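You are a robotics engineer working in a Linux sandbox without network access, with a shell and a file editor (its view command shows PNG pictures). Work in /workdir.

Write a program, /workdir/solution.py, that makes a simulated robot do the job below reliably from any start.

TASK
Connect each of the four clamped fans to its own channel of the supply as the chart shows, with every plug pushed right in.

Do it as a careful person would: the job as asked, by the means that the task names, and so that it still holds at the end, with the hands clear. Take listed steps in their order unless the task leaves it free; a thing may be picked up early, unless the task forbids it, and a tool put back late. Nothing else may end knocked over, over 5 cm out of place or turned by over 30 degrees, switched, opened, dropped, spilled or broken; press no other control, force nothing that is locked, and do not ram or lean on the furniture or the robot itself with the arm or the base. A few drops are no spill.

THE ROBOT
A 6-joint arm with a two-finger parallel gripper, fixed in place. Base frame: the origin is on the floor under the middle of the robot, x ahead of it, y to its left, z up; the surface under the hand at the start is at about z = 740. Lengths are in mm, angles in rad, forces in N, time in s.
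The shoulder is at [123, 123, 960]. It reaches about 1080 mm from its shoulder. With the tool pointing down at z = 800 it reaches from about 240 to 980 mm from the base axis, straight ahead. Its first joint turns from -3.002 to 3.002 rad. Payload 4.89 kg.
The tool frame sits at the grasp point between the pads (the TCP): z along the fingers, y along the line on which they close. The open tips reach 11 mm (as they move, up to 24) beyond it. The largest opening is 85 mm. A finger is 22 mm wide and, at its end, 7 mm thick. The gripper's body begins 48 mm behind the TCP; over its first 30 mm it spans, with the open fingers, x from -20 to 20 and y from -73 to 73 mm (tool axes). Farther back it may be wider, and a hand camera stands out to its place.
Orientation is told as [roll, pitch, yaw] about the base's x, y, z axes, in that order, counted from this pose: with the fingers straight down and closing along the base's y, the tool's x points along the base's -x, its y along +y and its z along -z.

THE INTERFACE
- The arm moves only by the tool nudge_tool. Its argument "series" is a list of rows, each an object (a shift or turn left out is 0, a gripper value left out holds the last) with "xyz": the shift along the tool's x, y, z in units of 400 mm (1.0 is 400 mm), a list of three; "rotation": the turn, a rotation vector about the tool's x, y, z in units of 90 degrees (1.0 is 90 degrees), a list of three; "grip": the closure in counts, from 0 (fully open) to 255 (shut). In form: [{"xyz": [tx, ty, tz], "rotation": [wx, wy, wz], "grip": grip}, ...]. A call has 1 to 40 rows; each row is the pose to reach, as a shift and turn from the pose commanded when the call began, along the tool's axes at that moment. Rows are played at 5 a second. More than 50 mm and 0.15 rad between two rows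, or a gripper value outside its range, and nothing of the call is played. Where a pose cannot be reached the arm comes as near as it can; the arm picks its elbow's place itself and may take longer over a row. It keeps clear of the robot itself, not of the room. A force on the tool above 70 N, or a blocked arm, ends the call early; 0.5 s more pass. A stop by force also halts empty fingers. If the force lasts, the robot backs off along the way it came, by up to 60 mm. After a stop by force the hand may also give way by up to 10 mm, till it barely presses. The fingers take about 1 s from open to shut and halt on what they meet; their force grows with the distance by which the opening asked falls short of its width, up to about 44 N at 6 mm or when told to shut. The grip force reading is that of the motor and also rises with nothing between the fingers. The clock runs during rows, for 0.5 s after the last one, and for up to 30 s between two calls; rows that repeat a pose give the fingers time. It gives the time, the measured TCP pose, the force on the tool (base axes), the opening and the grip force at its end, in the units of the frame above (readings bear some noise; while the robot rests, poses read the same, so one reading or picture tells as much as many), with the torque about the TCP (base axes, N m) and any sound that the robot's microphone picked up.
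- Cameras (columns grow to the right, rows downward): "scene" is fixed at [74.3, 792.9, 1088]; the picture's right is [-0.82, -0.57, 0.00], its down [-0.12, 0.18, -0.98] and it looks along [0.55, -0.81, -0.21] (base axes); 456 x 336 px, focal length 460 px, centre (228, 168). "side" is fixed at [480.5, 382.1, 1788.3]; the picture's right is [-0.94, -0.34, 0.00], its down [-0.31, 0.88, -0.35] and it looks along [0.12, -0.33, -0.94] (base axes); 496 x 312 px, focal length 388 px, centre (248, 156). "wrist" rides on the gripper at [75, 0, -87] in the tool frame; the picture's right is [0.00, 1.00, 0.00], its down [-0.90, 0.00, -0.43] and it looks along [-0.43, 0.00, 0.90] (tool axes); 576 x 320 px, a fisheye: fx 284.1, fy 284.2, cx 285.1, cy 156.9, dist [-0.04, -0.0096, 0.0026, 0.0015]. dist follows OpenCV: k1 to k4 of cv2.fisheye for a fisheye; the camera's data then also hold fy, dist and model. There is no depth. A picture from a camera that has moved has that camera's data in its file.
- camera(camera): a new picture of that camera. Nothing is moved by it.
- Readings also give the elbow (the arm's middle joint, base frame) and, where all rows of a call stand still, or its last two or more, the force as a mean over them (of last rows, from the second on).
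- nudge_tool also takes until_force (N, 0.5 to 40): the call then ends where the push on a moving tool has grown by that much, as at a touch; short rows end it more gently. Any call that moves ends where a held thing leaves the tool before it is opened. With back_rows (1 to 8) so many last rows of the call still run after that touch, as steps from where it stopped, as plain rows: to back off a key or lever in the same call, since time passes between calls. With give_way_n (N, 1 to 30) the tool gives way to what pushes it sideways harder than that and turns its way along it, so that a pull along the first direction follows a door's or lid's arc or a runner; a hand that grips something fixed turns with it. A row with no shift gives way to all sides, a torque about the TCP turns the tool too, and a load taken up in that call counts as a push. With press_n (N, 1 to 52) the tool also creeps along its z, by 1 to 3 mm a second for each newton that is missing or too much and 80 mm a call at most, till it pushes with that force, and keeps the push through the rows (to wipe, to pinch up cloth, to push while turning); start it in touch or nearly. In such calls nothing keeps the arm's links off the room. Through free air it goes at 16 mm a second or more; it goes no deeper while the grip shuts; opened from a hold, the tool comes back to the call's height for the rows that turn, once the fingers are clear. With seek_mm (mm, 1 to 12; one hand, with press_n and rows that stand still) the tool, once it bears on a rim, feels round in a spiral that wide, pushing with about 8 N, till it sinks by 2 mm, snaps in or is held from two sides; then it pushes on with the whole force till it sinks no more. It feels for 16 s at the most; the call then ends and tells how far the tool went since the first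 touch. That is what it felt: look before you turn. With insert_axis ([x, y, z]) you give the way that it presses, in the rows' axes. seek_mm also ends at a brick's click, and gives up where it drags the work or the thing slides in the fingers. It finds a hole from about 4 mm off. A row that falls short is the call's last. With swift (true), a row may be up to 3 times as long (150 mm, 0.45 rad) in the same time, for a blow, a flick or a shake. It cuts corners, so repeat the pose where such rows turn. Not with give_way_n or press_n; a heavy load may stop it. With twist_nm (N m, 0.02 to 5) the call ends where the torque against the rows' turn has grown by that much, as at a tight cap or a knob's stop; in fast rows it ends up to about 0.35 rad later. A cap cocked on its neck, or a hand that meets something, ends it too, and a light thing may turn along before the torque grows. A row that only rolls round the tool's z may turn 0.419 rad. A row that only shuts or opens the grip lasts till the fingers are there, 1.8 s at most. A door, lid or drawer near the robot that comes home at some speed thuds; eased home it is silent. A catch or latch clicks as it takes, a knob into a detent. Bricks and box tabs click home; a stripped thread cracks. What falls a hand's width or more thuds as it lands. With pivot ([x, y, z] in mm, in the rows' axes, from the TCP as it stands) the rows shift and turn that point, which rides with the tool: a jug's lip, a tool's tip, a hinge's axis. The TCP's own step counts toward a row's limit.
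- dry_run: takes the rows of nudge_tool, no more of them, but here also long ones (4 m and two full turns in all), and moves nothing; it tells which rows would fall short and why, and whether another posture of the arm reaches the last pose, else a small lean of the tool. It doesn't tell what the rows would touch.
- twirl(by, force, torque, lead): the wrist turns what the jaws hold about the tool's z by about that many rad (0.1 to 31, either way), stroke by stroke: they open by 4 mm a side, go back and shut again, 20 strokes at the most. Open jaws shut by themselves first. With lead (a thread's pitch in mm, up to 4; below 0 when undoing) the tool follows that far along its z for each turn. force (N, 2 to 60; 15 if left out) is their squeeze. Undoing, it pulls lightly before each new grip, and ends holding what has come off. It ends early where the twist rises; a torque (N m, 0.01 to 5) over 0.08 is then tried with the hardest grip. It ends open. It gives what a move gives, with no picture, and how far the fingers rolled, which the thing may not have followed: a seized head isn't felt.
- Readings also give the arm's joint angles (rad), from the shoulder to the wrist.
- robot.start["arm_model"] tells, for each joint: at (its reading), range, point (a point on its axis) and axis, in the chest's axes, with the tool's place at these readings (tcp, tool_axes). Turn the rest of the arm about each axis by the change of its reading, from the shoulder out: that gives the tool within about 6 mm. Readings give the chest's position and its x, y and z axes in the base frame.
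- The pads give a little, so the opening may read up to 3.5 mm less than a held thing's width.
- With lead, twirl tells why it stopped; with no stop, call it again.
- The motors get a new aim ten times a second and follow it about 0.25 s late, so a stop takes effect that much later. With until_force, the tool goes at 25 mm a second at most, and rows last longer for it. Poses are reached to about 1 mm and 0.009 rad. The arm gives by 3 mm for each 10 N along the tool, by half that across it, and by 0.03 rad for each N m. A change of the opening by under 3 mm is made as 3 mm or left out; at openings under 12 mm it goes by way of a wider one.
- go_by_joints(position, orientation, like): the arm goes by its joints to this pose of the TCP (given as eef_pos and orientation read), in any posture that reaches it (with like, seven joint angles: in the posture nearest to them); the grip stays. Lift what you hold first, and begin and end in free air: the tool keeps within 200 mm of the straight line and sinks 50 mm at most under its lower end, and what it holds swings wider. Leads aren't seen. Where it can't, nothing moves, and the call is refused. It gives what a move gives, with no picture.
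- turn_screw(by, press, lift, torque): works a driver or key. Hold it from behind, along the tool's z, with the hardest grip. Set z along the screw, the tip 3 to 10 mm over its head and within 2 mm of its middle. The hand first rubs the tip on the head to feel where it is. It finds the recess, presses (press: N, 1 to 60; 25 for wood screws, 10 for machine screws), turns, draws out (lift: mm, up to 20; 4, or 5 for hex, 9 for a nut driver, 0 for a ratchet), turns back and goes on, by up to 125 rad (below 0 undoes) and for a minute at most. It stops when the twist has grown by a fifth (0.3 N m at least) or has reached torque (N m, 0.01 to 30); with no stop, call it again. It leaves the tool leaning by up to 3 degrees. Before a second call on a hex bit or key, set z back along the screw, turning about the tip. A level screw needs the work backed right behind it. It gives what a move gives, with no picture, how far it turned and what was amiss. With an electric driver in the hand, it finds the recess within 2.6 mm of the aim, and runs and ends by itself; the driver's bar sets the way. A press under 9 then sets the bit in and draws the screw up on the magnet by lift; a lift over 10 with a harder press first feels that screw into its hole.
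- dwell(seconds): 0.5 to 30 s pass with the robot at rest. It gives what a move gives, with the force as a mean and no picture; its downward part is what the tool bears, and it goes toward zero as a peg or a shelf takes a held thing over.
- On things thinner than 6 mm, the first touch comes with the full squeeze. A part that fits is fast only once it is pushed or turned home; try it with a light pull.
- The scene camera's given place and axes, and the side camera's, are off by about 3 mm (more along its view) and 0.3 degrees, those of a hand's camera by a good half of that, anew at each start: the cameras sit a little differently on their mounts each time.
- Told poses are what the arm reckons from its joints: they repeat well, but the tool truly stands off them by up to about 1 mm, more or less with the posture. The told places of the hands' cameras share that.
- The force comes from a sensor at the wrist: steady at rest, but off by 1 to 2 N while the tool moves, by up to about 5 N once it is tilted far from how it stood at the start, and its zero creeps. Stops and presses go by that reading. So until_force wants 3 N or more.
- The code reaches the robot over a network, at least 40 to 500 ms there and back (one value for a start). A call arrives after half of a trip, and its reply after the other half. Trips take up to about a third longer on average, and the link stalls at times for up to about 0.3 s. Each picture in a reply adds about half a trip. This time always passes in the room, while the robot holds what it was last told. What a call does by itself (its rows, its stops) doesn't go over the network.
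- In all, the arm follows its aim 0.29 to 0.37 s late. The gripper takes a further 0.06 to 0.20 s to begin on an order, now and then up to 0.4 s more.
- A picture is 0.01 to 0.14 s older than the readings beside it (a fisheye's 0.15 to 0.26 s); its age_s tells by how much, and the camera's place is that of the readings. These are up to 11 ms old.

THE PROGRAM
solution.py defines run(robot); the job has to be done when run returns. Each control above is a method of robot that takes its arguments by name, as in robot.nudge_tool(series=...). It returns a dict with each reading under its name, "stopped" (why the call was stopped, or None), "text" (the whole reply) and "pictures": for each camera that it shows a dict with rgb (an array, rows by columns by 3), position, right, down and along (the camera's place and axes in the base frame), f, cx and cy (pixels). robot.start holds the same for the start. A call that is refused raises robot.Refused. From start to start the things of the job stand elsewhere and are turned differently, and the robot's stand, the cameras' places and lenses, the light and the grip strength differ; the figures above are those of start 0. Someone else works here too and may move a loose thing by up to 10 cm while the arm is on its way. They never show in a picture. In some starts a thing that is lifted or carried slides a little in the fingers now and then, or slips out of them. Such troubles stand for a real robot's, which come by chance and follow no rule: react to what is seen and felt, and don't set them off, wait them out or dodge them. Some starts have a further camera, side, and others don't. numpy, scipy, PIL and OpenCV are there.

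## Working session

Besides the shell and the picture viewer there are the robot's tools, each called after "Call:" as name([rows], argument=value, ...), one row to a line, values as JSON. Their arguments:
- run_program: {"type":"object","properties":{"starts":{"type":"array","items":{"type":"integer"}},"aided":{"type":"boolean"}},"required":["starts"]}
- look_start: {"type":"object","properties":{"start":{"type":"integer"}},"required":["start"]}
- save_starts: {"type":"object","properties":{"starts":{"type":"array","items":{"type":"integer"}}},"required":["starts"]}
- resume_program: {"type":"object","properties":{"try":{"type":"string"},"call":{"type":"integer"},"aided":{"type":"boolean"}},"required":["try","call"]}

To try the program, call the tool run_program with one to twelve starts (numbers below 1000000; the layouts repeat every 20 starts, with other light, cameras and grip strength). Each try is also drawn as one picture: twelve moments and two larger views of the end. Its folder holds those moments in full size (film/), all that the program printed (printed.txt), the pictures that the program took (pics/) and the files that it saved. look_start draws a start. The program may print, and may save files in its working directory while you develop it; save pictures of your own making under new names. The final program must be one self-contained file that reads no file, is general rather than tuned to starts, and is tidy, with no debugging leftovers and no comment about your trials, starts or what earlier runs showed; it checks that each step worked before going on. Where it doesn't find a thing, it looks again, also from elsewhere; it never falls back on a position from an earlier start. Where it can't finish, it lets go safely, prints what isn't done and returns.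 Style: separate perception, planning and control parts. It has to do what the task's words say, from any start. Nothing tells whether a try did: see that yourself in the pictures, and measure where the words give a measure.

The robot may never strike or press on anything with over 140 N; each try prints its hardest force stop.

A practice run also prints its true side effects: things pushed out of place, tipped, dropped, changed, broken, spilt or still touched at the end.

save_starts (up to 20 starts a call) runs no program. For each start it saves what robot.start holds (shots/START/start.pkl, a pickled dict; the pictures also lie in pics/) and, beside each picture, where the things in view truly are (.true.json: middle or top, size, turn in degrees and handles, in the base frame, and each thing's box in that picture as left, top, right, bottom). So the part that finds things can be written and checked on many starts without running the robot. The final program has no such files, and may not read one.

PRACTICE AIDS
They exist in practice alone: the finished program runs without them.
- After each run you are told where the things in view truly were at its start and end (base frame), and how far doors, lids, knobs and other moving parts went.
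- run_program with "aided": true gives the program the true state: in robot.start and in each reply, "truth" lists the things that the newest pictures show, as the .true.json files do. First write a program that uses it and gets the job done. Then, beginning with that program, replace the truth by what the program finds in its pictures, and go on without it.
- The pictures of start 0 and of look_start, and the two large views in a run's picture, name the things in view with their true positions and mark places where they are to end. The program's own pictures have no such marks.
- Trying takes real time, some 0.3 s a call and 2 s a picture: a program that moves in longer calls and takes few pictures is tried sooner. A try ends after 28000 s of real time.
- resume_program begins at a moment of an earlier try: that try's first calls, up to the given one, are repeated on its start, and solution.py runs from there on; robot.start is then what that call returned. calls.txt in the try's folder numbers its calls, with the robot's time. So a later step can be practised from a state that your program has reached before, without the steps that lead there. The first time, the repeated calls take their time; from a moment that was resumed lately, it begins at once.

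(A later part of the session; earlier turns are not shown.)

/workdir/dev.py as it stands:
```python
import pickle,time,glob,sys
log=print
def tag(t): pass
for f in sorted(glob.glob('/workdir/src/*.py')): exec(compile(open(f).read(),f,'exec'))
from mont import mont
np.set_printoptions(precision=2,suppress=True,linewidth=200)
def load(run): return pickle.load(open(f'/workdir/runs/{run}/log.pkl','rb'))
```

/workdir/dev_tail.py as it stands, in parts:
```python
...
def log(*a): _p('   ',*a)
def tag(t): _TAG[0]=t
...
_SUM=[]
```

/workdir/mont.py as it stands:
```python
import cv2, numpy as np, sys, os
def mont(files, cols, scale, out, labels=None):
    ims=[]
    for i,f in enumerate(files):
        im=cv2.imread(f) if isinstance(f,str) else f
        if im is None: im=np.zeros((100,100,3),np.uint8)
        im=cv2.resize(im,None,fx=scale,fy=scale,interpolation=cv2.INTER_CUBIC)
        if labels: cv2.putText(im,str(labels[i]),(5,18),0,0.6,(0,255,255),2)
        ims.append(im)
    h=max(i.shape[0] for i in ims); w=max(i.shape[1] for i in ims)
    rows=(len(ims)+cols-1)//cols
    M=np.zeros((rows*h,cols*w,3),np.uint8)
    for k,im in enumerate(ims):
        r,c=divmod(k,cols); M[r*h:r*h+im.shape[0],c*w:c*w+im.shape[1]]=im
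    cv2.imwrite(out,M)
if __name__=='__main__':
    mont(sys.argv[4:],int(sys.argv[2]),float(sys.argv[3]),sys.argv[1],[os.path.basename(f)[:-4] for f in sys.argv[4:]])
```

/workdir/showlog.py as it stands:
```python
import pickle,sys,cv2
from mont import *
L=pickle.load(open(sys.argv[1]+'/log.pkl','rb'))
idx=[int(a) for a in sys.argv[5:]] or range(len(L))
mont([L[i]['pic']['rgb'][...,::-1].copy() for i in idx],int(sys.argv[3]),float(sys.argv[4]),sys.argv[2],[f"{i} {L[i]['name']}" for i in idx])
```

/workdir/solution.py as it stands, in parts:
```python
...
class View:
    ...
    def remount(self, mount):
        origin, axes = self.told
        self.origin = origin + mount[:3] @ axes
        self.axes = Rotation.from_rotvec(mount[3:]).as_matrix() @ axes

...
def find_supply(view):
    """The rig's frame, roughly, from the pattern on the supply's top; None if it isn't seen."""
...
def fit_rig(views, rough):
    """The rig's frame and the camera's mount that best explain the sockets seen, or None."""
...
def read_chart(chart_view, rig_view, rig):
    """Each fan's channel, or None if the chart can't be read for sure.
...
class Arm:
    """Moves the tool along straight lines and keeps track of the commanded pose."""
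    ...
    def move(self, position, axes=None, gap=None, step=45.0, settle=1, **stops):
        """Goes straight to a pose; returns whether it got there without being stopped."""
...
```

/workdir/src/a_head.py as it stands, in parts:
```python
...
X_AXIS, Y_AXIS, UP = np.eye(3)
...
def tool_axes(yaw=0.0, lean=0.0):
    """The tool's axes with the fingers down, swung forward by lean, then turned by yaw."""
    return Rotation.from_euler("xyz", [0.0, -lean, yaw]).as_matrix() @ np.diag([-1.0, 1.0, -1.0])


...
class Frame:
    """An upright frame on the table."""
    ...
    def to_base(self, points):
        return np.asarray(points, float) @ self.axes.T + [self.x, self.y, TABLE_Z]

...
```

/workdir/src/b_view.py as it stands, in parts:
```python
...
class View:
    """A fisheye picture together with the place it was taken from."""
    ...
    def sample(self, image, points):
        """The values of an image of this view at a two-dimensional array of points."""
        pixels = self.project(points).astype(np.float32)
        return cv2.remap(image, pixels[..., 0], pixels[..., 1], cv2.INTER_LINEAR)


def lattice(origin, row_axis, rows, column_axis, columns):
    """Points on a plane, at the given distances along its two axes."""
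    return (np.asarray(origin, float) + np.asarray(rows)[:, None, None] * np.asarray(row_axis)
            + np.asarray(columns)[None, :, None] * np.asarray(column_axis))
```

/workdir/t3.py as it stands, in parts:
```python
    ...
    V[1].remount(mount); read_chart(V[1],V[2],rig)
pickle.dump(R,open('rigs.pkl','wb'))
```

```bash
cd /workdir && ls runs/007_start0; grep -n "opening" runs/007_start*/trace.txt | cut -c1-150; sed -n '/^\[16[0-9]\]/,/^\[187\]/p' runs/007_start0/trace.txt
```

```text
calls.txt
film
film.png
log.pkl
pics
printed.txt
solution.py
trace.txt
runs/007_start0/trace.txt:38:    opening [-0.    0.1   0.37] [284.76 262.53] tool [-39.97   0.68  19.55]
runs/007_start0/trace.txt:64:    opening [ 0.    0.3  -0.13] [284.81 258.3 ] tool [-36.86   0.65  19.84]
runs/007_start0/trace.txt:90:    opening [0.   0.04 0.32] [283.15 259.15] tool [-39.39  -0.25  21.82]
runs/007_start0/trace.txt:116:    opening [0.   0.57 0.7 ] [284.06 253.59] tool [-35.16   0.28  21.29]
runs/007_start0/trace.txt:142:    opening [0.   0.24 0.57] [284.77 256.95] tool [-37.89   0.83  21.68]
runs/007_start0/trace.txt:168:    opening [0.   0.52 0.01] [284.19 257.26] tool [-37.4    0.58  21.08]
runs/007_start0/trace.txt:194:    opening [-0.    0.06  0.58] [283.   264.48] tool [-40.46  -0.33  17.98]
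runs/007_start0/trace.txt:220:    opening [-0.    0.49  0.25] [284.45 258.75] tool [-37.24   0.79  19.87]
runs/007_start1/trace.txt:38:    opening [-0.    0.07  0.63] [285.14 261.75] tool [-39.56   0.09  19.45]
runs/007_start1/trace.txt:64:    opening [ 0.   -0.43  0.87] [285.84 255.94] tool [-36.51   0.39  20.83]
runs/007_start1/trace.txt:90:    opening [0.   0.13 0.45] [286.22 262.68] tool [-39.71   0.53  19.15]
runs/007_start1/trace.txt:116:    opening [0.   0.05 0.2 ] [285.24 255.21] tool [-35.45   0.18  20.78]
runs/007_start1/trace.txt:142:    opening [ 0.   -0.12  0.4 ] [286.17 264.09] tool [-38.87   0.36  17.54]
runs/007_start1/trace.txt:193:    opening [0.   0.07 0.28] [285.37 261.76] tool [-39.89  -0.13  20.2 ]
runs/007_start1/trace.txt:219:    opening [ 0.   -0.19  0.36] [285.05 254.92] tool [-35.59  -0.37  21.36]
runs/007_start2/trace.txt:38:    opening [0.   0.17 0.33] [283.08 266.37] tool [-40.12  -0.17  21.97]
runs/007_start2/trace.txt:64:    opening [ 0.    0.03 -0.01] [282.81 265.71] tool [-38.1   -0.46  20.87]
runs/007_start2/trace.txt:90:    opening [0.   0.04 0.39] [282.41 267.55] tool [-39.66  -0.71  20.69]
runs/007_start2/trace.txt:116:    opening [-0.    0.09  0.16] [282.81 261.45] tool [-35.6   -0.4   21.81]
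runs/007_start2/trace.txt:167:    opening [ 0.   -0.34  0.13] [283.32 260.05] tool [-35.52  -0.15  22.64]
runs/007_start2/trace.txt:193:    opening [-0.   -0.09  0.12] [284.18 271.3 ] tool [-41.67   0.37  19.89]
runs/007_start2/trace.txt:219:    opening [ 0.   -0.07  0.36] [283.31 266.78] tool [-37.24  -0.23  19.35]
runs/007_start3/trace.txt:38:    opening [0.   0.44 1.01] [280.65 265.27] tool [-40.18   0.43  17.62]
runs/007_start3/trace.txt:64:    opening [ 0.   -0.14  1.17] [280.86 258.42] tool [-36.1    0.24  18.94]
runs/007_start3/trace.txt:90:    opening [0.   0.11 1.18] [279.37 264.28] tool [-40.05  -0.59  17.72]
runs/007_start3/trace.txt:116:    opening [-0.    0.61  0.9 ] [279.03 260.5 ] tool [-37.16  -0.87  18.63]
runs/007_start3/trace.txt:142:    opening [-0.    0.3   1.06] [280.73 265.18] tool [-39.46   0.39  17.14]
runs/007_start3/trace.txt:168:    opening [ 0.   -0.1   1.21] [280.38 259.44] tool [-36.07   0.03  18.29]
runs/007_start3/trace.txt:194:    opening [0.   0.3  1.23] [282.15 263.21] tool [-39.82   1.06  18.79]
runs/007_start3/trace.txt:220:    opening [ 0.   -0.74  0.99] [281.93 262.2 ] tool [-38.31   0.89  18.19]
runs/007_start4/trace.txt:38:    opening [ 0.   -0.09  0.69] [283.53 267.12] tool [-40.64  -0.31  18.69]
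runs/007_start4/trace.txt:64:    opening [ 0.   -0.31  0.31] [283.46 261.71] tool [-37.92  -0.08  20.5 ]
runs/007_start4/trace.txt:90:    opening [ 0.   -0.14  0.85] [282.07 264.89] tool [-39.88  -1.08  19.24]
runs/007_start4/trace.txt:116:    opening [ 0.   -0.55  0.53] [284.05 261.24] tool [-36.61   0.35  19.49]
runs/007_start4/trace.txt:142:    opening [-0.   -0.11  0.86] [283.1  271.77] tool [-41.2   -0.37  15.66]
runs/007_start4/trace.txt:168:    opening [ 0.   -0.58  0.51] [283.82 258.52] tool [-35.99   0.23  21.11]
runs/007_start4/trace.txt:194:    opening [0.   0.11 0.76] [283.96 264.92] tool [-38.58   0.07  18.46]
runs/007_start4/trace.txt:220:    opening [-0.   -0.01  0.68] [283.13 258.47] tool [-35.65  -0.39  20.82]
runs/007_start5/trace.txt:38:    opening [ 0.   -0.06  0.75] [282.69 266.13] tool [-40.41  -0.22  19.45]
runs/007_start5/trace.txt:64:    opening [-0.    0.18  0.33] [283.32 264.17] tool [-37.62   0.49  18.31]
runs/007_start5/trace.txt:90:    opening [0.   0.16 0.41] [282.26 262.99] tool [-39.43  -0.4   20.97]
runs/007_start5/trace.txt:116:    opening [-0.    0.22  0.39] [282.69 261.58] tool [-37.55  -0.09  20.19]
runs/007_start5/trace.txt:142:    opening [0.   0.05 0.79] [283.45 268.5 ] tool [-41.54   0.15  18.45]
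runs/007_start5/trace.txt:168:    opening [ 0.   -0.17  0.39] [283.93 259.11] tool [-36.27   0.6   20.71]
runs/007_start5/trace.txt:194:    opening [-0.   -0.16  0.84] [285.17 261.69] tool [-39.61   0.98  21.68]
runs/007_start5/trace.txt:220:    opening [-0.   -0.51  0.69] [284.12 263.83] tool [-35.85   0.6   16.94]
[160] pic 61 survey
[161] t=246.2 [484.9, 210.1, 1080.9] [-0.007, 0.009, -0.005] F[0.9, 0.4, 0.2] gap 85.2  
[162] pic 62 survey
[163] t=249.4 [606.2, -96.3, 858.6] [-0.003, 0.012, 0.108] F[-0.4, 0.6, 1.4] gap 29.4  
[164] pic 63 hover
    {'name': 'wide plug', 'centre': [584.0, -97.0, 745.0], 'size': [17.0, 11.0, 47.0], 'yaw': -84.0, 'tilt': 90, 'foot_top_z': [740.0, 751.0]} moved [0. 0. 0.]
[165] t=250.9 [581.8, -97.0, 840.2] [-0.005, 0.012, 0.108] F[0.5, 0.1, 0.6] gap 29.4  
[166] t=252.5 [580.8, -97.0, 779.2] [-0.005, 0.012, 0.108] F[-0.2, 0.3, 0.7] gap 29.4  
[167] pic 64 low
[168] t=255.1 [581.0, -97.2, 763.8] [-0.005, 0.012, 0.108] F[0.0, 0.5, 1.6] gap 29.4  stopped in row 7: the force on the tool changed by as much as was aske
[169] t=256.3 [581.1, -97.2, 766.2] [-0.005, 0.012, 0.108] F[-0.6, 0.5, 0.0] gap 29.4  
[170] t=258.3 [581.1, -97.2, 766.1] [-0.005, 0.012, 0.108] F[-0.4, 0.4, 0.1] gap 17.1  
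[171] pic 65 held
[172] t=260.3 [581.2, -97.2, 830.7] [-0.005, 0.012, 0.108] F[0.1, 1.1, 0.0] gap 17.1  
[173] pic 66 up
[174] t=262.6 [625.4, -4.2, 830.0] [-0.007, 0.011, 0.002] F[-0.6, 0.2, 0.3] gap 16.7  
[175] pic 67 stage
[176] t=265.0 [699.5, -4.1, 804.6] [-0.007, 0.011, 0.002] F[-0.7, 0.6, 0.1] gap 16.7  
[177] pic 68 pre
    opening [-0.    0.06  0.58] [283.   264.48] tool [-40.46  -0.33  17.98]
[178] t=271.6 [717.4, -4.6, 805.8] [-0.009, 0.018, 0.003] F[-4.3, -0.8, 3.3] gap 16.7  stopped in row 27: the force on the tool changed by as much as was ask
[179] pic 69 in
[180] t=273.1 [717.1, -4.5, 805.5] [-0.003, 0.007, -0.005] F[-2.8, 0.0, 5.4] gap 16.7  
[181] t=275.4 [716.9, -4.5, 805.5] [-0.004, 0.011, -0.005] F[-0.1, 0.3, 0.6] gap 27.6  
[182] t=277.0 [718.7, -3.8, 874.0] [-0.004, 0.011, -0.005] F[-0.2, 0.7, -0.4] gap 27.6  
[183] t=279.6 [486.3, -109.2, 1085.8] [-0.009, 0.012, -0.005] F[-0.2, 0.3, 0.3] gap 85.2  
[184] pic 70 survey
[185] t=282.5 [485.6, 210.5, 1080.8] [-0.009, 0.012, -0.005] F[0.4, 0.7, 0.5] gap 85.2  
[186] pic 71 survey
[187] t=286.2 [614.3, -190.5, 858.6] [-0.01, 0.005, -0.417] F[0.3, 1.2, 0.8] gap 30.4  
```

View /workdir/runs/007_start0/film.png

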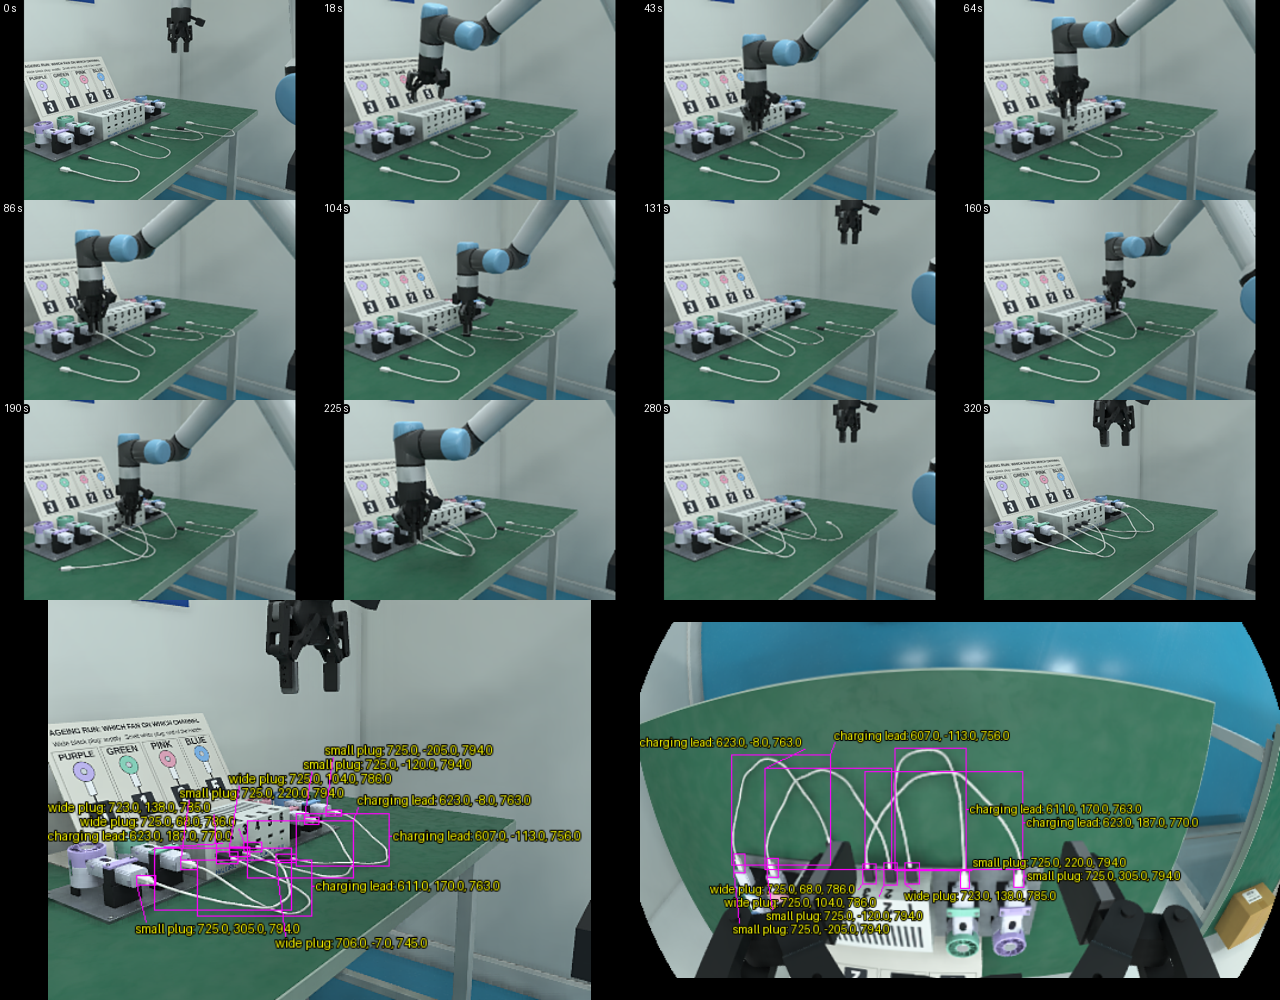

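```bash
cd /workdir && sed -n 1,6p runs/007_start0/calls.txt | cut -c1-300; cat > hist.py <<'E'
import pickle,sys,numpy as np
for run in sys.argv[1:]:
    L=pickle.load(open(f'runs/{run}/log.pkl','rb')); print('==',run)
    known=[]
    for i,l in enumerate(L):
        if not l['truth']: continue
        for t in l['truth']:
            if 'plug' not in t['name']: continue
            c=np.array(t['centre']); key=(t['name'][0],c,t['yaw'],t['tilt'])
            held=l['gap']<20 and np.linalg.norm(c-l['p'])<35
            if held: continue
            near=[k for k in known if k[0]==key[0] and np.linalg.norm(k[1]-c)<1.8 and abs(k[2]-key[2])<2.5 and abs(k[3]-key[3])<2.5]
            if not near:
                known.append(key)
                if i>8: print(i,l['name'],key[0],c,key[2],key[3])
E
python hist.py 007_start0 007_start1 007_start3 007_start4 007_start5
```

```text
1 1.7 s nudge_tool
2 1.9 s camera
3 5.6 s nudge_tool
4 5.8 s camera
5 7.6 s nudge_tool
6 7.8 s camera
== 007_start0
16 survey w [725. 140. 786.] -90.0 90
19 low w [723. 138. 784.] -85.0 95
25 survey s [725. 220. 794.] -90.0 90
31 stage s [676. -44. 744.] -75.0 90
34 survey w [725. 104. 785.] -90.0 92
43 survey s [ 725. -120.  794.] -90.0 90
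49 stage s [670. 373. 744.] -50.0 90
50 pre s [671. 372. 744.] -45.0 90
51 in s [671. 372. 744.] -42.0 90
52 survey w [725.  68. 786.] -90.0 89
61 survey s [725. 305. 794.] -90.0 90
67 stage s [ 593. -179.  744.] -96.0 90
68 pre s [ 594. -179.  744.] -108.0 90
70 survey w [706.  -6. 745.] -87.0 90
70 survey s [ 594. -179.  744.] -114.0 90
77 pre w [706.  -7. 745.] -83.0 90
79 survey s [ 725. -205.  794.] -90.0 91
== 007_start1
14 pre s [598.  81. 744.] -119.0 90
16 survey w [675.  40. 786.] -90.0 90
25 survey s [675. 120. 795.] -90.0 90
31 stage s [ 628. -152.  744.] -79.0 90
33 in s [ 628. -152.  744.] -82.0 90
34 survey w [675.   4. 786.] -90.0 90
43 survey s [ 675. -220.  795.] -90.0 89
49 stage s [652. 255. 744.] -58.0 90
50 pre s [652. 254. 744.] -52.0 90
51 in s [652. 253. 744.] -47.0 90
52 survey w [675. -32. 786.] -90.0 90
67 stage s [ 571. -302.  744.] -101.0 90
68 pre s [ 571. -301.  744.] -110.0 90
69 in s [ 571. -301.  744.] -113.0 90
70 survey w [ 675. -104.  786.] -90.0 90
79 survey s [ 675. -305.  794.] -90.0 90
== 007_start3
14 pre s [736. 173. 744.] -113.0 90
15 in s [736. 173. 744.] -116.0 90
16 survey w [825. 140. 786.] -90.0 90
25 survey s [825. 220. 794.] -90.0 90
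31 stage s [747. -67. 744.] -89.0 90
32 pre s [747. -66. 744.] -93.0 90
33 in s [748. -66. 744.] -98.0 90
34 survey w [825. 104. 786.] -90.0 90
43 survey s [ 825. -120.  795.] -90.0 90
49 stage s [702. 308. 744.] -63.0 90
49 stage s [824. 213. 795.] -69.0 89
50 pre s [703. 307. 744.] -52.0 90
51 in s [704. 306. 744.] -46.0 90
52 survey w [825.  68. 785.] -90.0 92
61 survey s [825. 305. 794.] -90.0 90
67 stage s [ 744. -215.  744.] -101.0 90
68 pre s [ 744. -214.  744.] -108.0 90
70 survey w [825.  -4. 785.] -90.0 93
79 survey s [ 825. -205.  794.] -90.0 90
== 007_start4
15 in s [689.   6. 744.] -117.0 90
16 survey w [725.  90. 786.] -90.0 90
25 survey s [725. 170. 794.] -90.0 90
33 in s [ 660. -117.  744.] -93.0 90
34 survey w [725.  54. 785.] -90.0 93
43 survey s [ 725. -170.  795.] -90.0 90
49 stage s [581. 170. 744.] -95.0 90
50 pre s [582. 169. 744.] -79.0 90
51 in s [583. 169. 744.] -76.0 90
52 survey w [713.  20. 745.] -90.0 90
52 survey s [583. 169. 744.] -73.0 90
58 stage w [713.  19. 746.] -85.0 87
61 survey s [725. 255. 794.] -90.0 91
67 stage s [ 656. -309.  744.] -115.0 90
68 pre s [ 656. -308.  744.] -120.0 90
69 in s [ 657. -307.  744.] -126.0 90
70 survey w [725. -54. 786.] -90.0 90
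79 survey s [ 725. -255.  795.] -90.0 90
== 007_start5
15 in s [737. 155. 744.] -88.0 90
16 survey w [825.  90. 785.] -90.0 93
25 survey s [822. 170. 746.] -88.0 94
34 survey w [825.  54. 786.] -90.0 91
39 up w [692. -83. 746.] -121.0 89
40 stage w [692. -84. 746.] -116.0 87
43 survey s [ 825. -170.  794.] -90.0 90
49 stage s [751. 287. 744.] -60.0 90
50 pre s [751. 287. 744.] -53.0 90
51 in s [752. 286. 744.] -45.0 90
52 survey w [825.  18. 786.] -90.0 90
61 survey s [825. 255. 794.] -90.0 92
70 survey w [825. -54. 786.] -90.0 89
79 survey s [ 824. -254.  746.] -107.0 94
```

```bash
cd /workdir && python showlog.py runs/007_start3 v/a.png 3 1.1 43 44 45 47 48 49 50 52 79; python showlog.py runs/007_start1 v/b.png 3 1.1 43 52 53 54 55 56 ;  sed -n '/pic 53/,/pic 56/p' runs/007_start1/trace.txt | cut -c1-150; sed -n '/pic 45/,/pic 51/p' runs/007_start3/trace.txt | cut -c1-150
```

```text
[138] pic 53 survey
[139] t=210.1 [669.3, 270.0, 856.7] [-0.007, 0.003, 0.75] F[0.2, -0.3, 0.5] gap 29.6  
[140] pic 54 hover
    {'name': 'small plug', 'centre': [652.0, 253.0, 744.0], 'size': [13.0, 9.0, 42.0], 'yaw': -47.0, 'tilt': 90, 'foot_top_z': [740.0, 749.0]} moved [
[141] t=211.6 [652.3, 252.1, 840.4] [-0.007, 0.0, 0.751] F[0.7, 0.2, 0.0] gap 29.6  
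[142] t=213.2 [652.0, 251.8, 779.1] [-0.007, 0.002, 0.751] F[0.7, -0.2, 0.3] gap 29.6  
[143] pic 55 low
[144] t=215.4 [651.7, 252.7, 768.8] [-0.008, 0.002, 0.752] F[-0.3, 1.4, -0.3] gap 29.6  stopped in row 6: the force on the tool changed by as much as 
[145] t=216.6 [652.1, 251.9, 771.3] [-0.007, 0.002, 0.752] F[-0.5, 0.9, -0.3] gap 29.6  
[146] t=218.4 [652.0, 251.9, 772.6] [-0.007, 0.002, 0.752] F[-1.4, 0.4, 3.7] gap 0.0  
[147] pic 56 held
[116] pic 45 hover
    {'name': 'wide plug', 'centre': [717.0, 228.0, 745.0], 'size': [17.0, 11.0, 47.0], 'yaw': -79.0, 'tilt': 90, 'foot_top_z': [740.0, 751.0]} moved [
[117] t=209.8 [714.3, 227.6, 840.8] [0.005, -0.002, 0.19] F[0.2, 0.2, 0.3] gap 29.9  
[118] t=211.7 [715.1, 227.7, 779.9] [0.005, -0.002, 0.19] F[-0.3, 0.2, 0.2] gap 29.9  
[119] pic 46 low
[120] t=215.0 [715.0, 227.8, 762.7] [0.003, 0.0, 0.19] F[0.2, 0.3, 1.2] gap 29.9  stopped in row 9: the force on the tool changed by as much as was as
[121] t=216.6 [715.1, 227.8, 764.2] [0.005, -0.002, 0.19] F[-0.2, 0.4, 0.2] gap 29.9  
[122] t=218.9 [715.1, 227.8, 764.2] [0.005, -0.002, 0.19] F[0.1, 0.2, 0.7] gap 16.9  
[123] pic 47 held
[124] t=221.4 [715.0, 227.7, 829.4] [0.005, -0.002, 0.19] F[-0.5, 0.0, -0.7] gap 16.9  
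[125] pic 48 up
[126] t=224.6 [723.6, 67.8, 828.5] [0.005, 0.0, 0.0] F[0.3, 1.7, 0.1] gap 16.9  
[127] pic 49 stage
[128] t=227.5 [798.8, 67.8, 803.8] [0.005, 0.0, 0.0] F[-0.6, 0.0, 0.3] gap 16.9  
[129] pic 50 pre
    opening [-0.    0.3   1.06] [280.73 265.18] tool [-39.46   0.39  17.14]
[130] t=235.6 [823.6, 68.1, 804.2] [0.005, 0.017, 0.002] F[-21.1, 0.3, 6.6] gap 16.9 snap 
[131] pic 51 in
```

View /workdir/v/a.png

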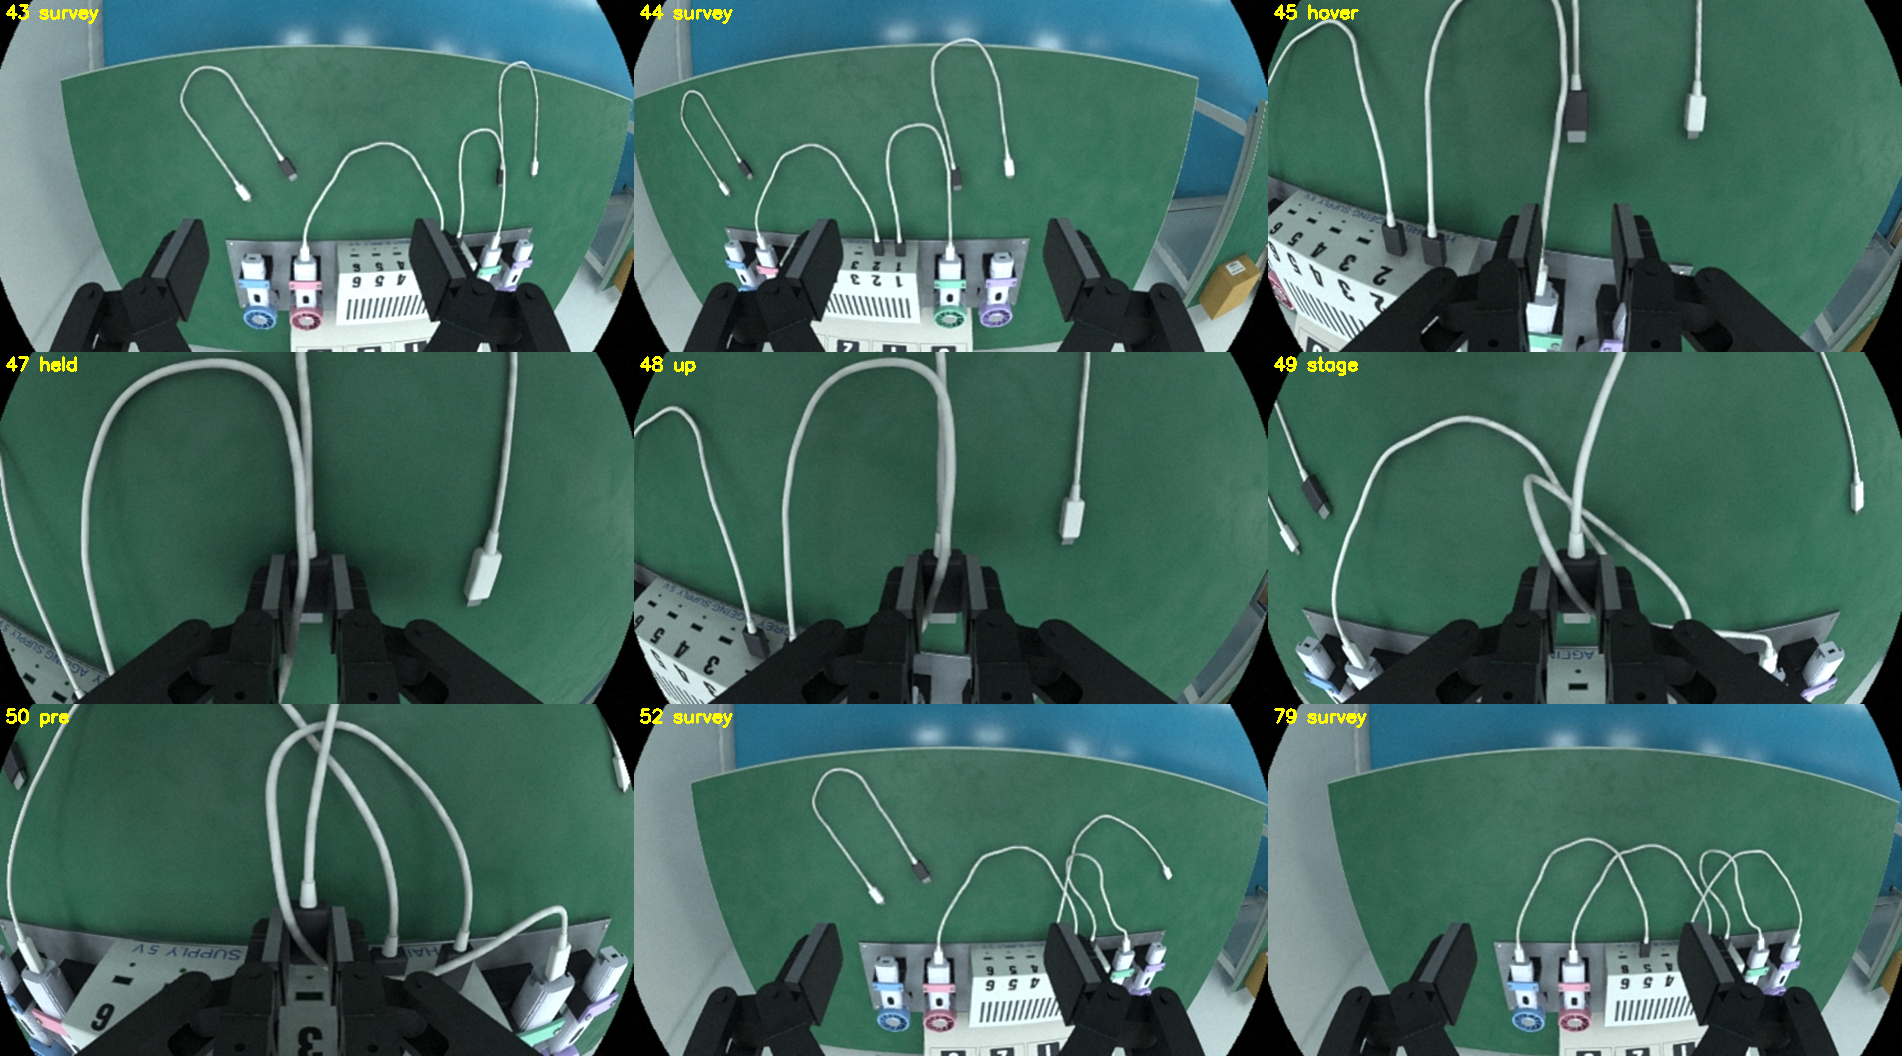

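View /workdir/v/b.png

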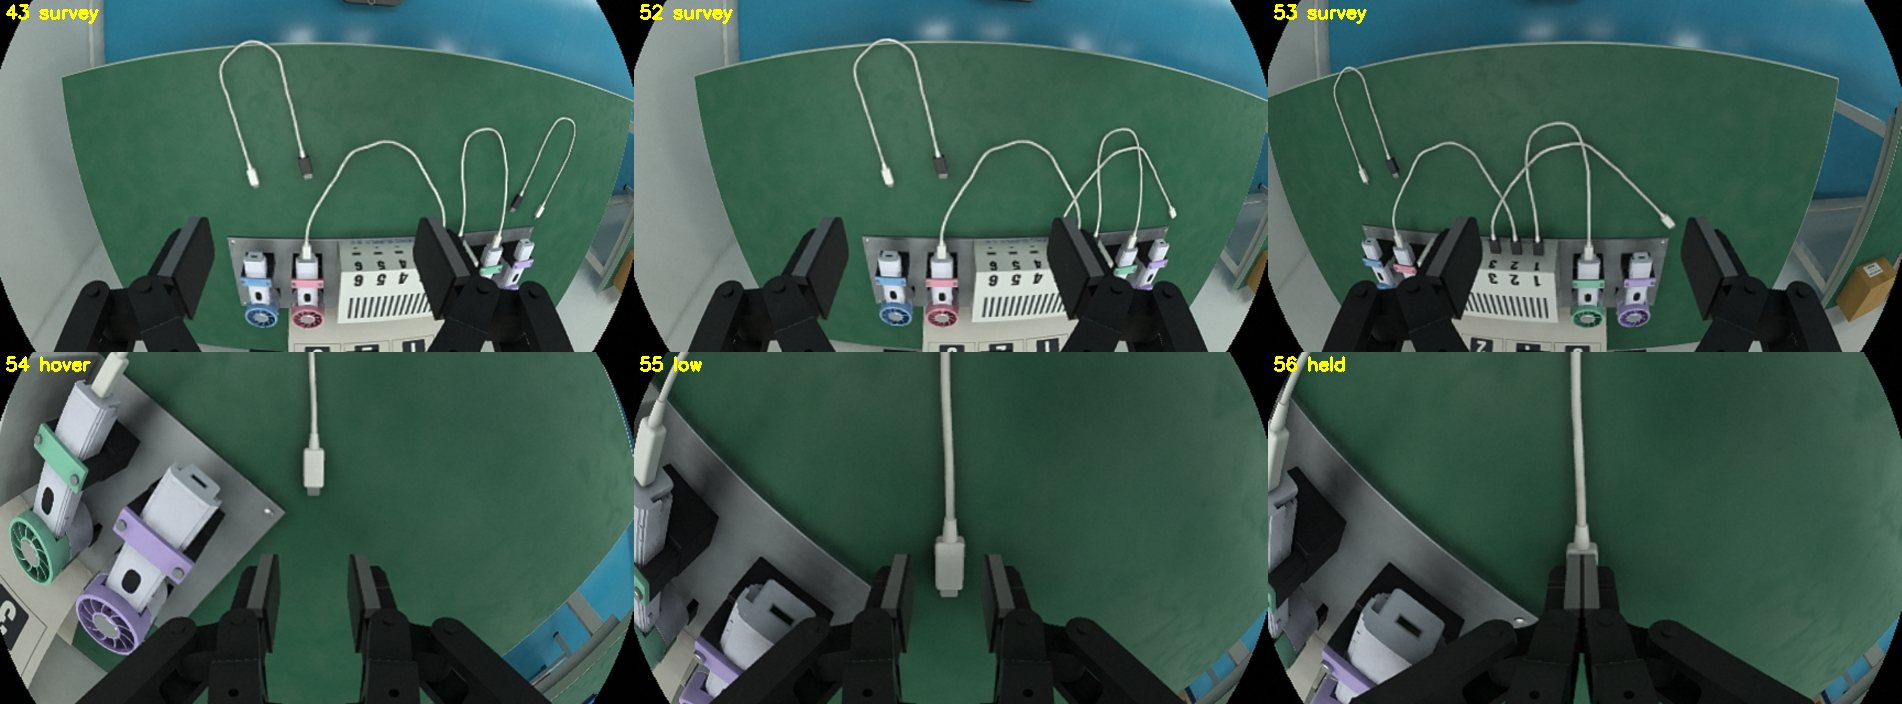

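```bash
cd /workdir && grep -n "pop" runs/007*/trace.txt | cut -c1-200; cat > t4.py <<'E'
exec(open('dev.py').read())
L=load('007_start1'); rigs=pickle.load(open('rigs.pkl','rb'))
x,y,yaw,mount=rigs[1]
ims=[]
for i in (54,47):
  for xx in (8,14):
    l=L[i]; v=View(l['pic'],mount)
    R=Rotation.from_euler('xyz',l['o']).as_matrix()@tool_axes()
    pts=lattice(l['p']+R[:,0]*xx,R[:,2],24-np.arange(110,-10,-0.25),R[:,1],np.arange(-80,80,0.25))
    im=np.clip(255*(v.sample(v.rgb,pts)/255)**0.6,0,255).astype(np.uint8)[...,::-1].copy()
    for h in range(0,110,10): cv2.line(im,(0,(110-h)*4),(640,(110-h)*4),(0,0,255),1); cv2.putText(im,str(h),(0,(110-h)*4),0,0.4,(0,255,255))
    for yy in range(-80,80,10): cv2.line(im,((yy+80)*4,0),((yy+80)*4,480),(255,0,0) if yy else (0,255,255),1)
    ims.append(im)
mont(ims,2,1,'v/a.png')
E
python t4.py
```

```text
runs/007_start2/trace.txt:136:[124] t=171.6 [643.0, 176.6, 836.3] [0.005, 0.002, 0.316] F[0.2, 0.7, -0.9] gap 17.2 pop 
```

View /workdir/v/a.png

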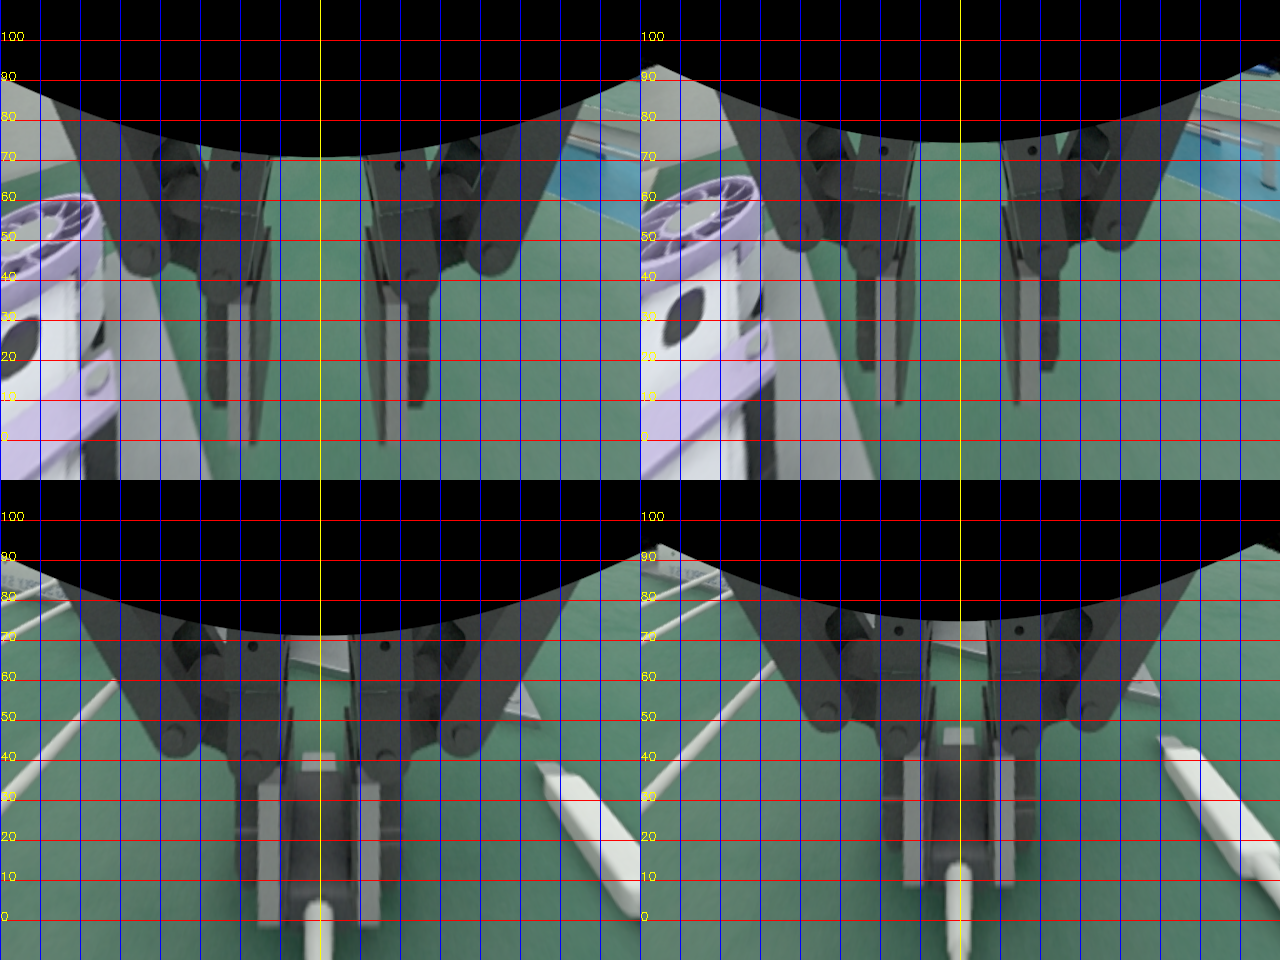

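```bash
cd /workdir && cat > t5.py <<'E'
exec(open('dev.py').read())
rigs=pickle.load(open('rigs.pkl','rb'))
def objectness(v):
    r,g,b=v.rgb.transpose(2,0,1)
    t=(g-r)/(g+r+10)
    return t
ims=[]
for s,idx in ((1,(7,16,34,52)),(4,(7,25,52,79)),(3,(7,43,70,79))):
  L=load(f'007_start{s}'); x,y,yaw,mount=rigs[s]; rig=Frame(x,y,yaw)
  for i in idx:
    vs=[View(L[i+k]['pic'],mount) for k in (0,1)]
    H=np.zeros((200,450)); best=np.zeros((200,450))
    zs=np.arange(2,60,2.)
    occ=[]
    for z in zs:
        pts=rig.to_base(lattice([20,450,z],-X_AXIS,np.arange(0,400,2.),-Y_AXIS,np.arange(0,900,2.)))
        o=[]
        for v in vs:
            t=objectness(v); t0=np.median(t[80:160,200:380])
            o.append(v.sample(np.clip(1-t/t0,0,1).astype(np.float32),pts))
        occ.append(np.minimum(*o))
    occ=np.array(occ); best=occ.max(0); H=zs[occ.argmax(0)]
    im=cv2.applyColorMap(np.uint8(H*4.3),cv2.COLORMAP_JET)*(best>0.5)[...,None]+np.uint8(best<=0.5)[...,None]*np.uint8(200)
    for xx in range(0,400,50): cv2.line(im,(0,10+xx//2),(8,10+xx//2),(0,0,0))
    ims.append(im.astype(np.uint8))
mont(ims,3,1.4,'v/a.png')
E
python t5.py
```

```text
(no output)
```

View /workdir/v/a.png

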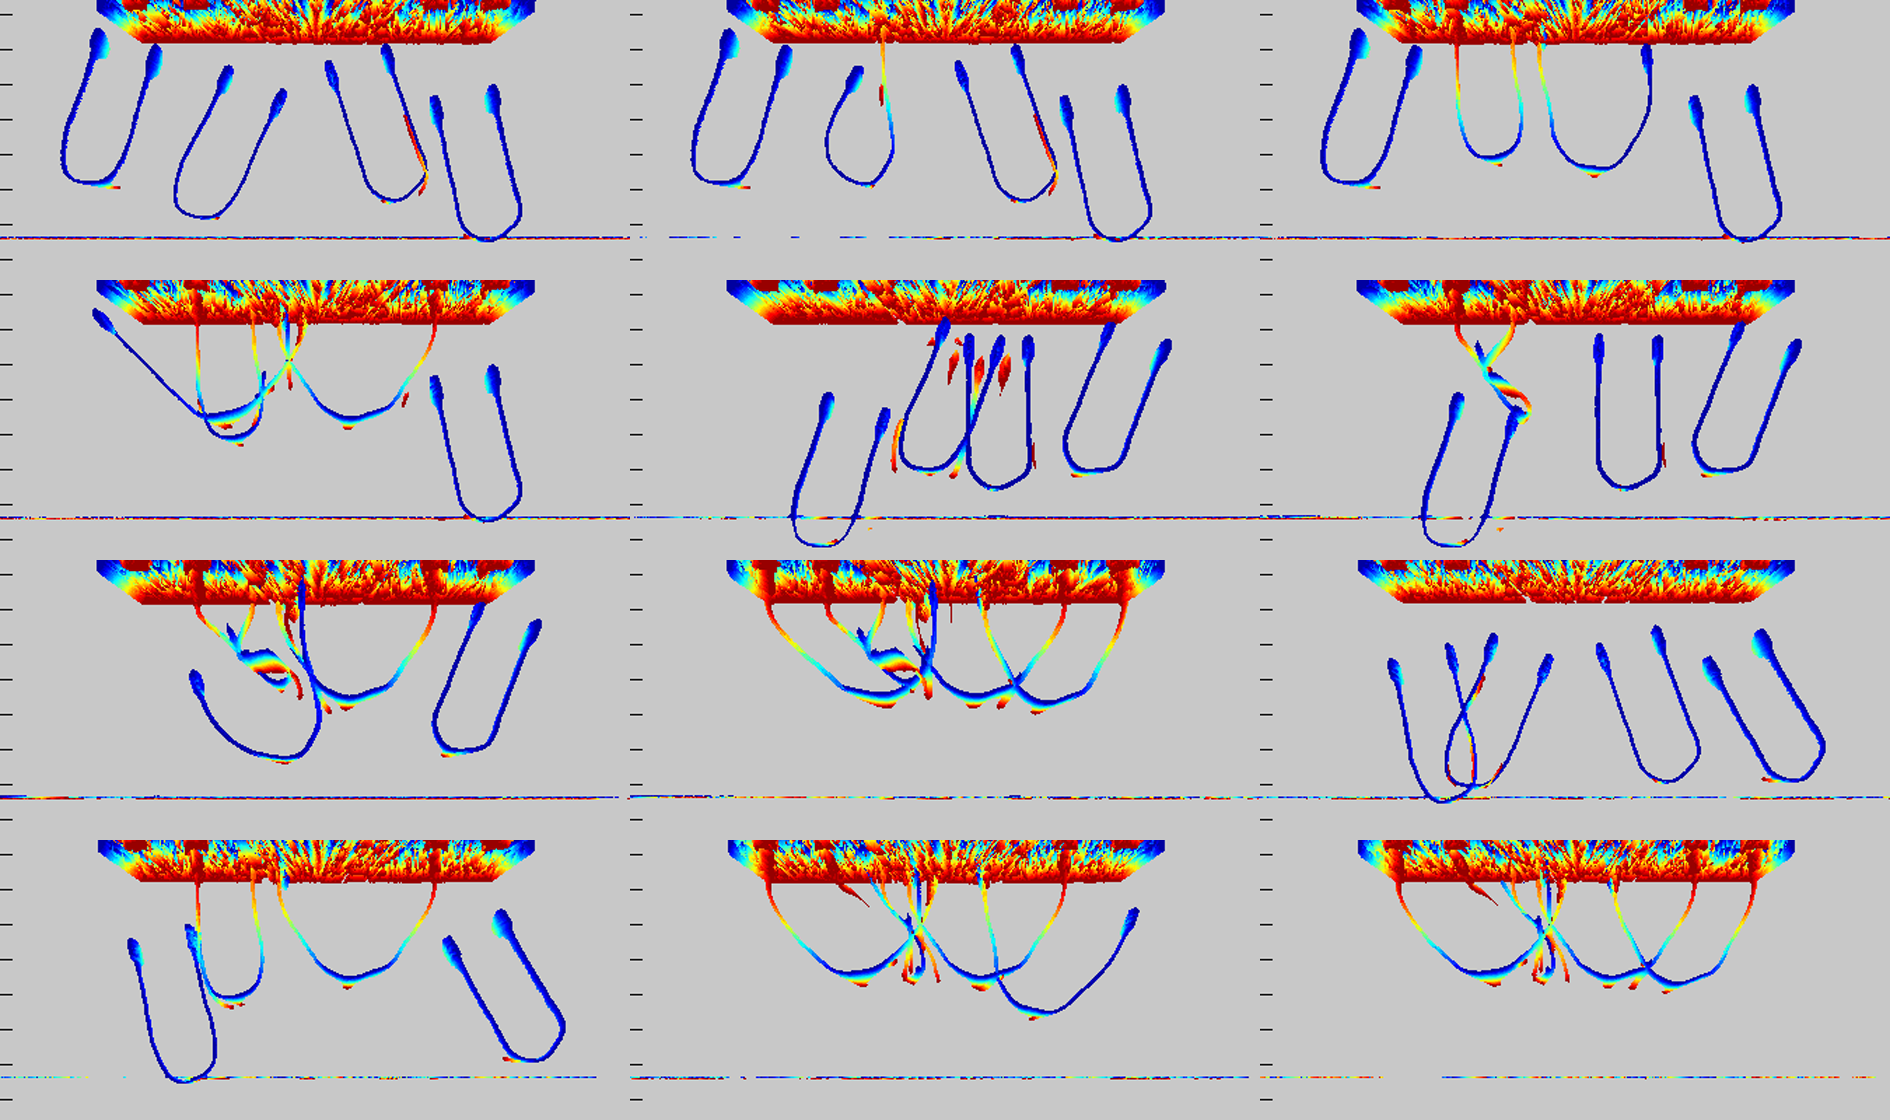

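```bash
cd /workdir && python - <<'E'
import json,glob,pickle,numpy as np
out={}
for s in range(20):
    best=None
    for f in glob.glob(f'shots/{s}/pics/*.true.json'):
        d=json.load(open(f)); d=d if isinstance(d,list) else d.get('things',d)
        pl=[t for t in d if 'plug' in t['name']]
        if best is None or len(pl)>len(best[0]): best=(pl,d)
    print(s,len(best[0]),[ (t['name'],t['centre']) for t in best[1] if 'plug' not in t['name'] and 'lead' not in t['name']][:3])
E
```

```text
0 8 []
1 8 []
2 8 []
3 8 []
4 8 []
5 8 []
6 8 []
7 8 []
8 8 []
9 8 []
10 8 []
11 8 []
12 8 []
13 8 []
14 8 []
15 8 []
16 8 []
17 8 []
18 8 []
19 8 []
```

```bash
cd /workdir && cat > e7.py <<'E'
def run(robot):
    arm=Arm(robot); M=[np.zeros(6)]
    def look(t):
        tag(t); r=robot.camera(camera='wrist'); return View(r['pictures']['wrist'],M[0]), r['truth']
    arm.move([720,0,1100],tool_axes(0,0.35)); rig=find_supply(look('over')[0])
    arm.move(rig.to_base([-40,0,260]),tool_axes(rig.yaw,0.9)); cv=look('chart')[0]
    arm.move(rig.to_base([-50,0,150]),tool_axes(rig.yaw,0.6)); vs=[look('sockets')[0]]
    for y in (212,-212):
        arm.move(rig.to_base([-50,y,130]),tool_axes(rig.yaw,0.6)); vs.append(look('fans')[0])
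    for y,a in ((-100,0.4),(100,-0.4)):
        arm.move(rig.to_base([-10,y,160]),tool_axes(rig.yaw+a,0.3)); vs.append(look('extra')[0])
    rig,M[0]=fit_rig(vs,rig); cv.remount(M[0]); chart=read_chart(cv,vs[0],rig)
    _pickle.dump((rig.x,rig.y,rig.yaw,M[0]),open('rig.pkl','wb'))
    for x,y,z,lean in ((-65,170,300,-0.25),(-255,170,343,-0.05),(-255,-170,343,-0.05),(-65,-170,300,-0.25)):
        arm.move(rig.to_base([x,y,z]),tool_axes(rig.yaw,lean),gap=85); look('survey')
    _SUM.append(f'{rig} {[c.name[-1] for c in chart.values()]}')
E
cat src/*.py e7.py dev_tail.py > solution.py
```

```text
(no output)
```

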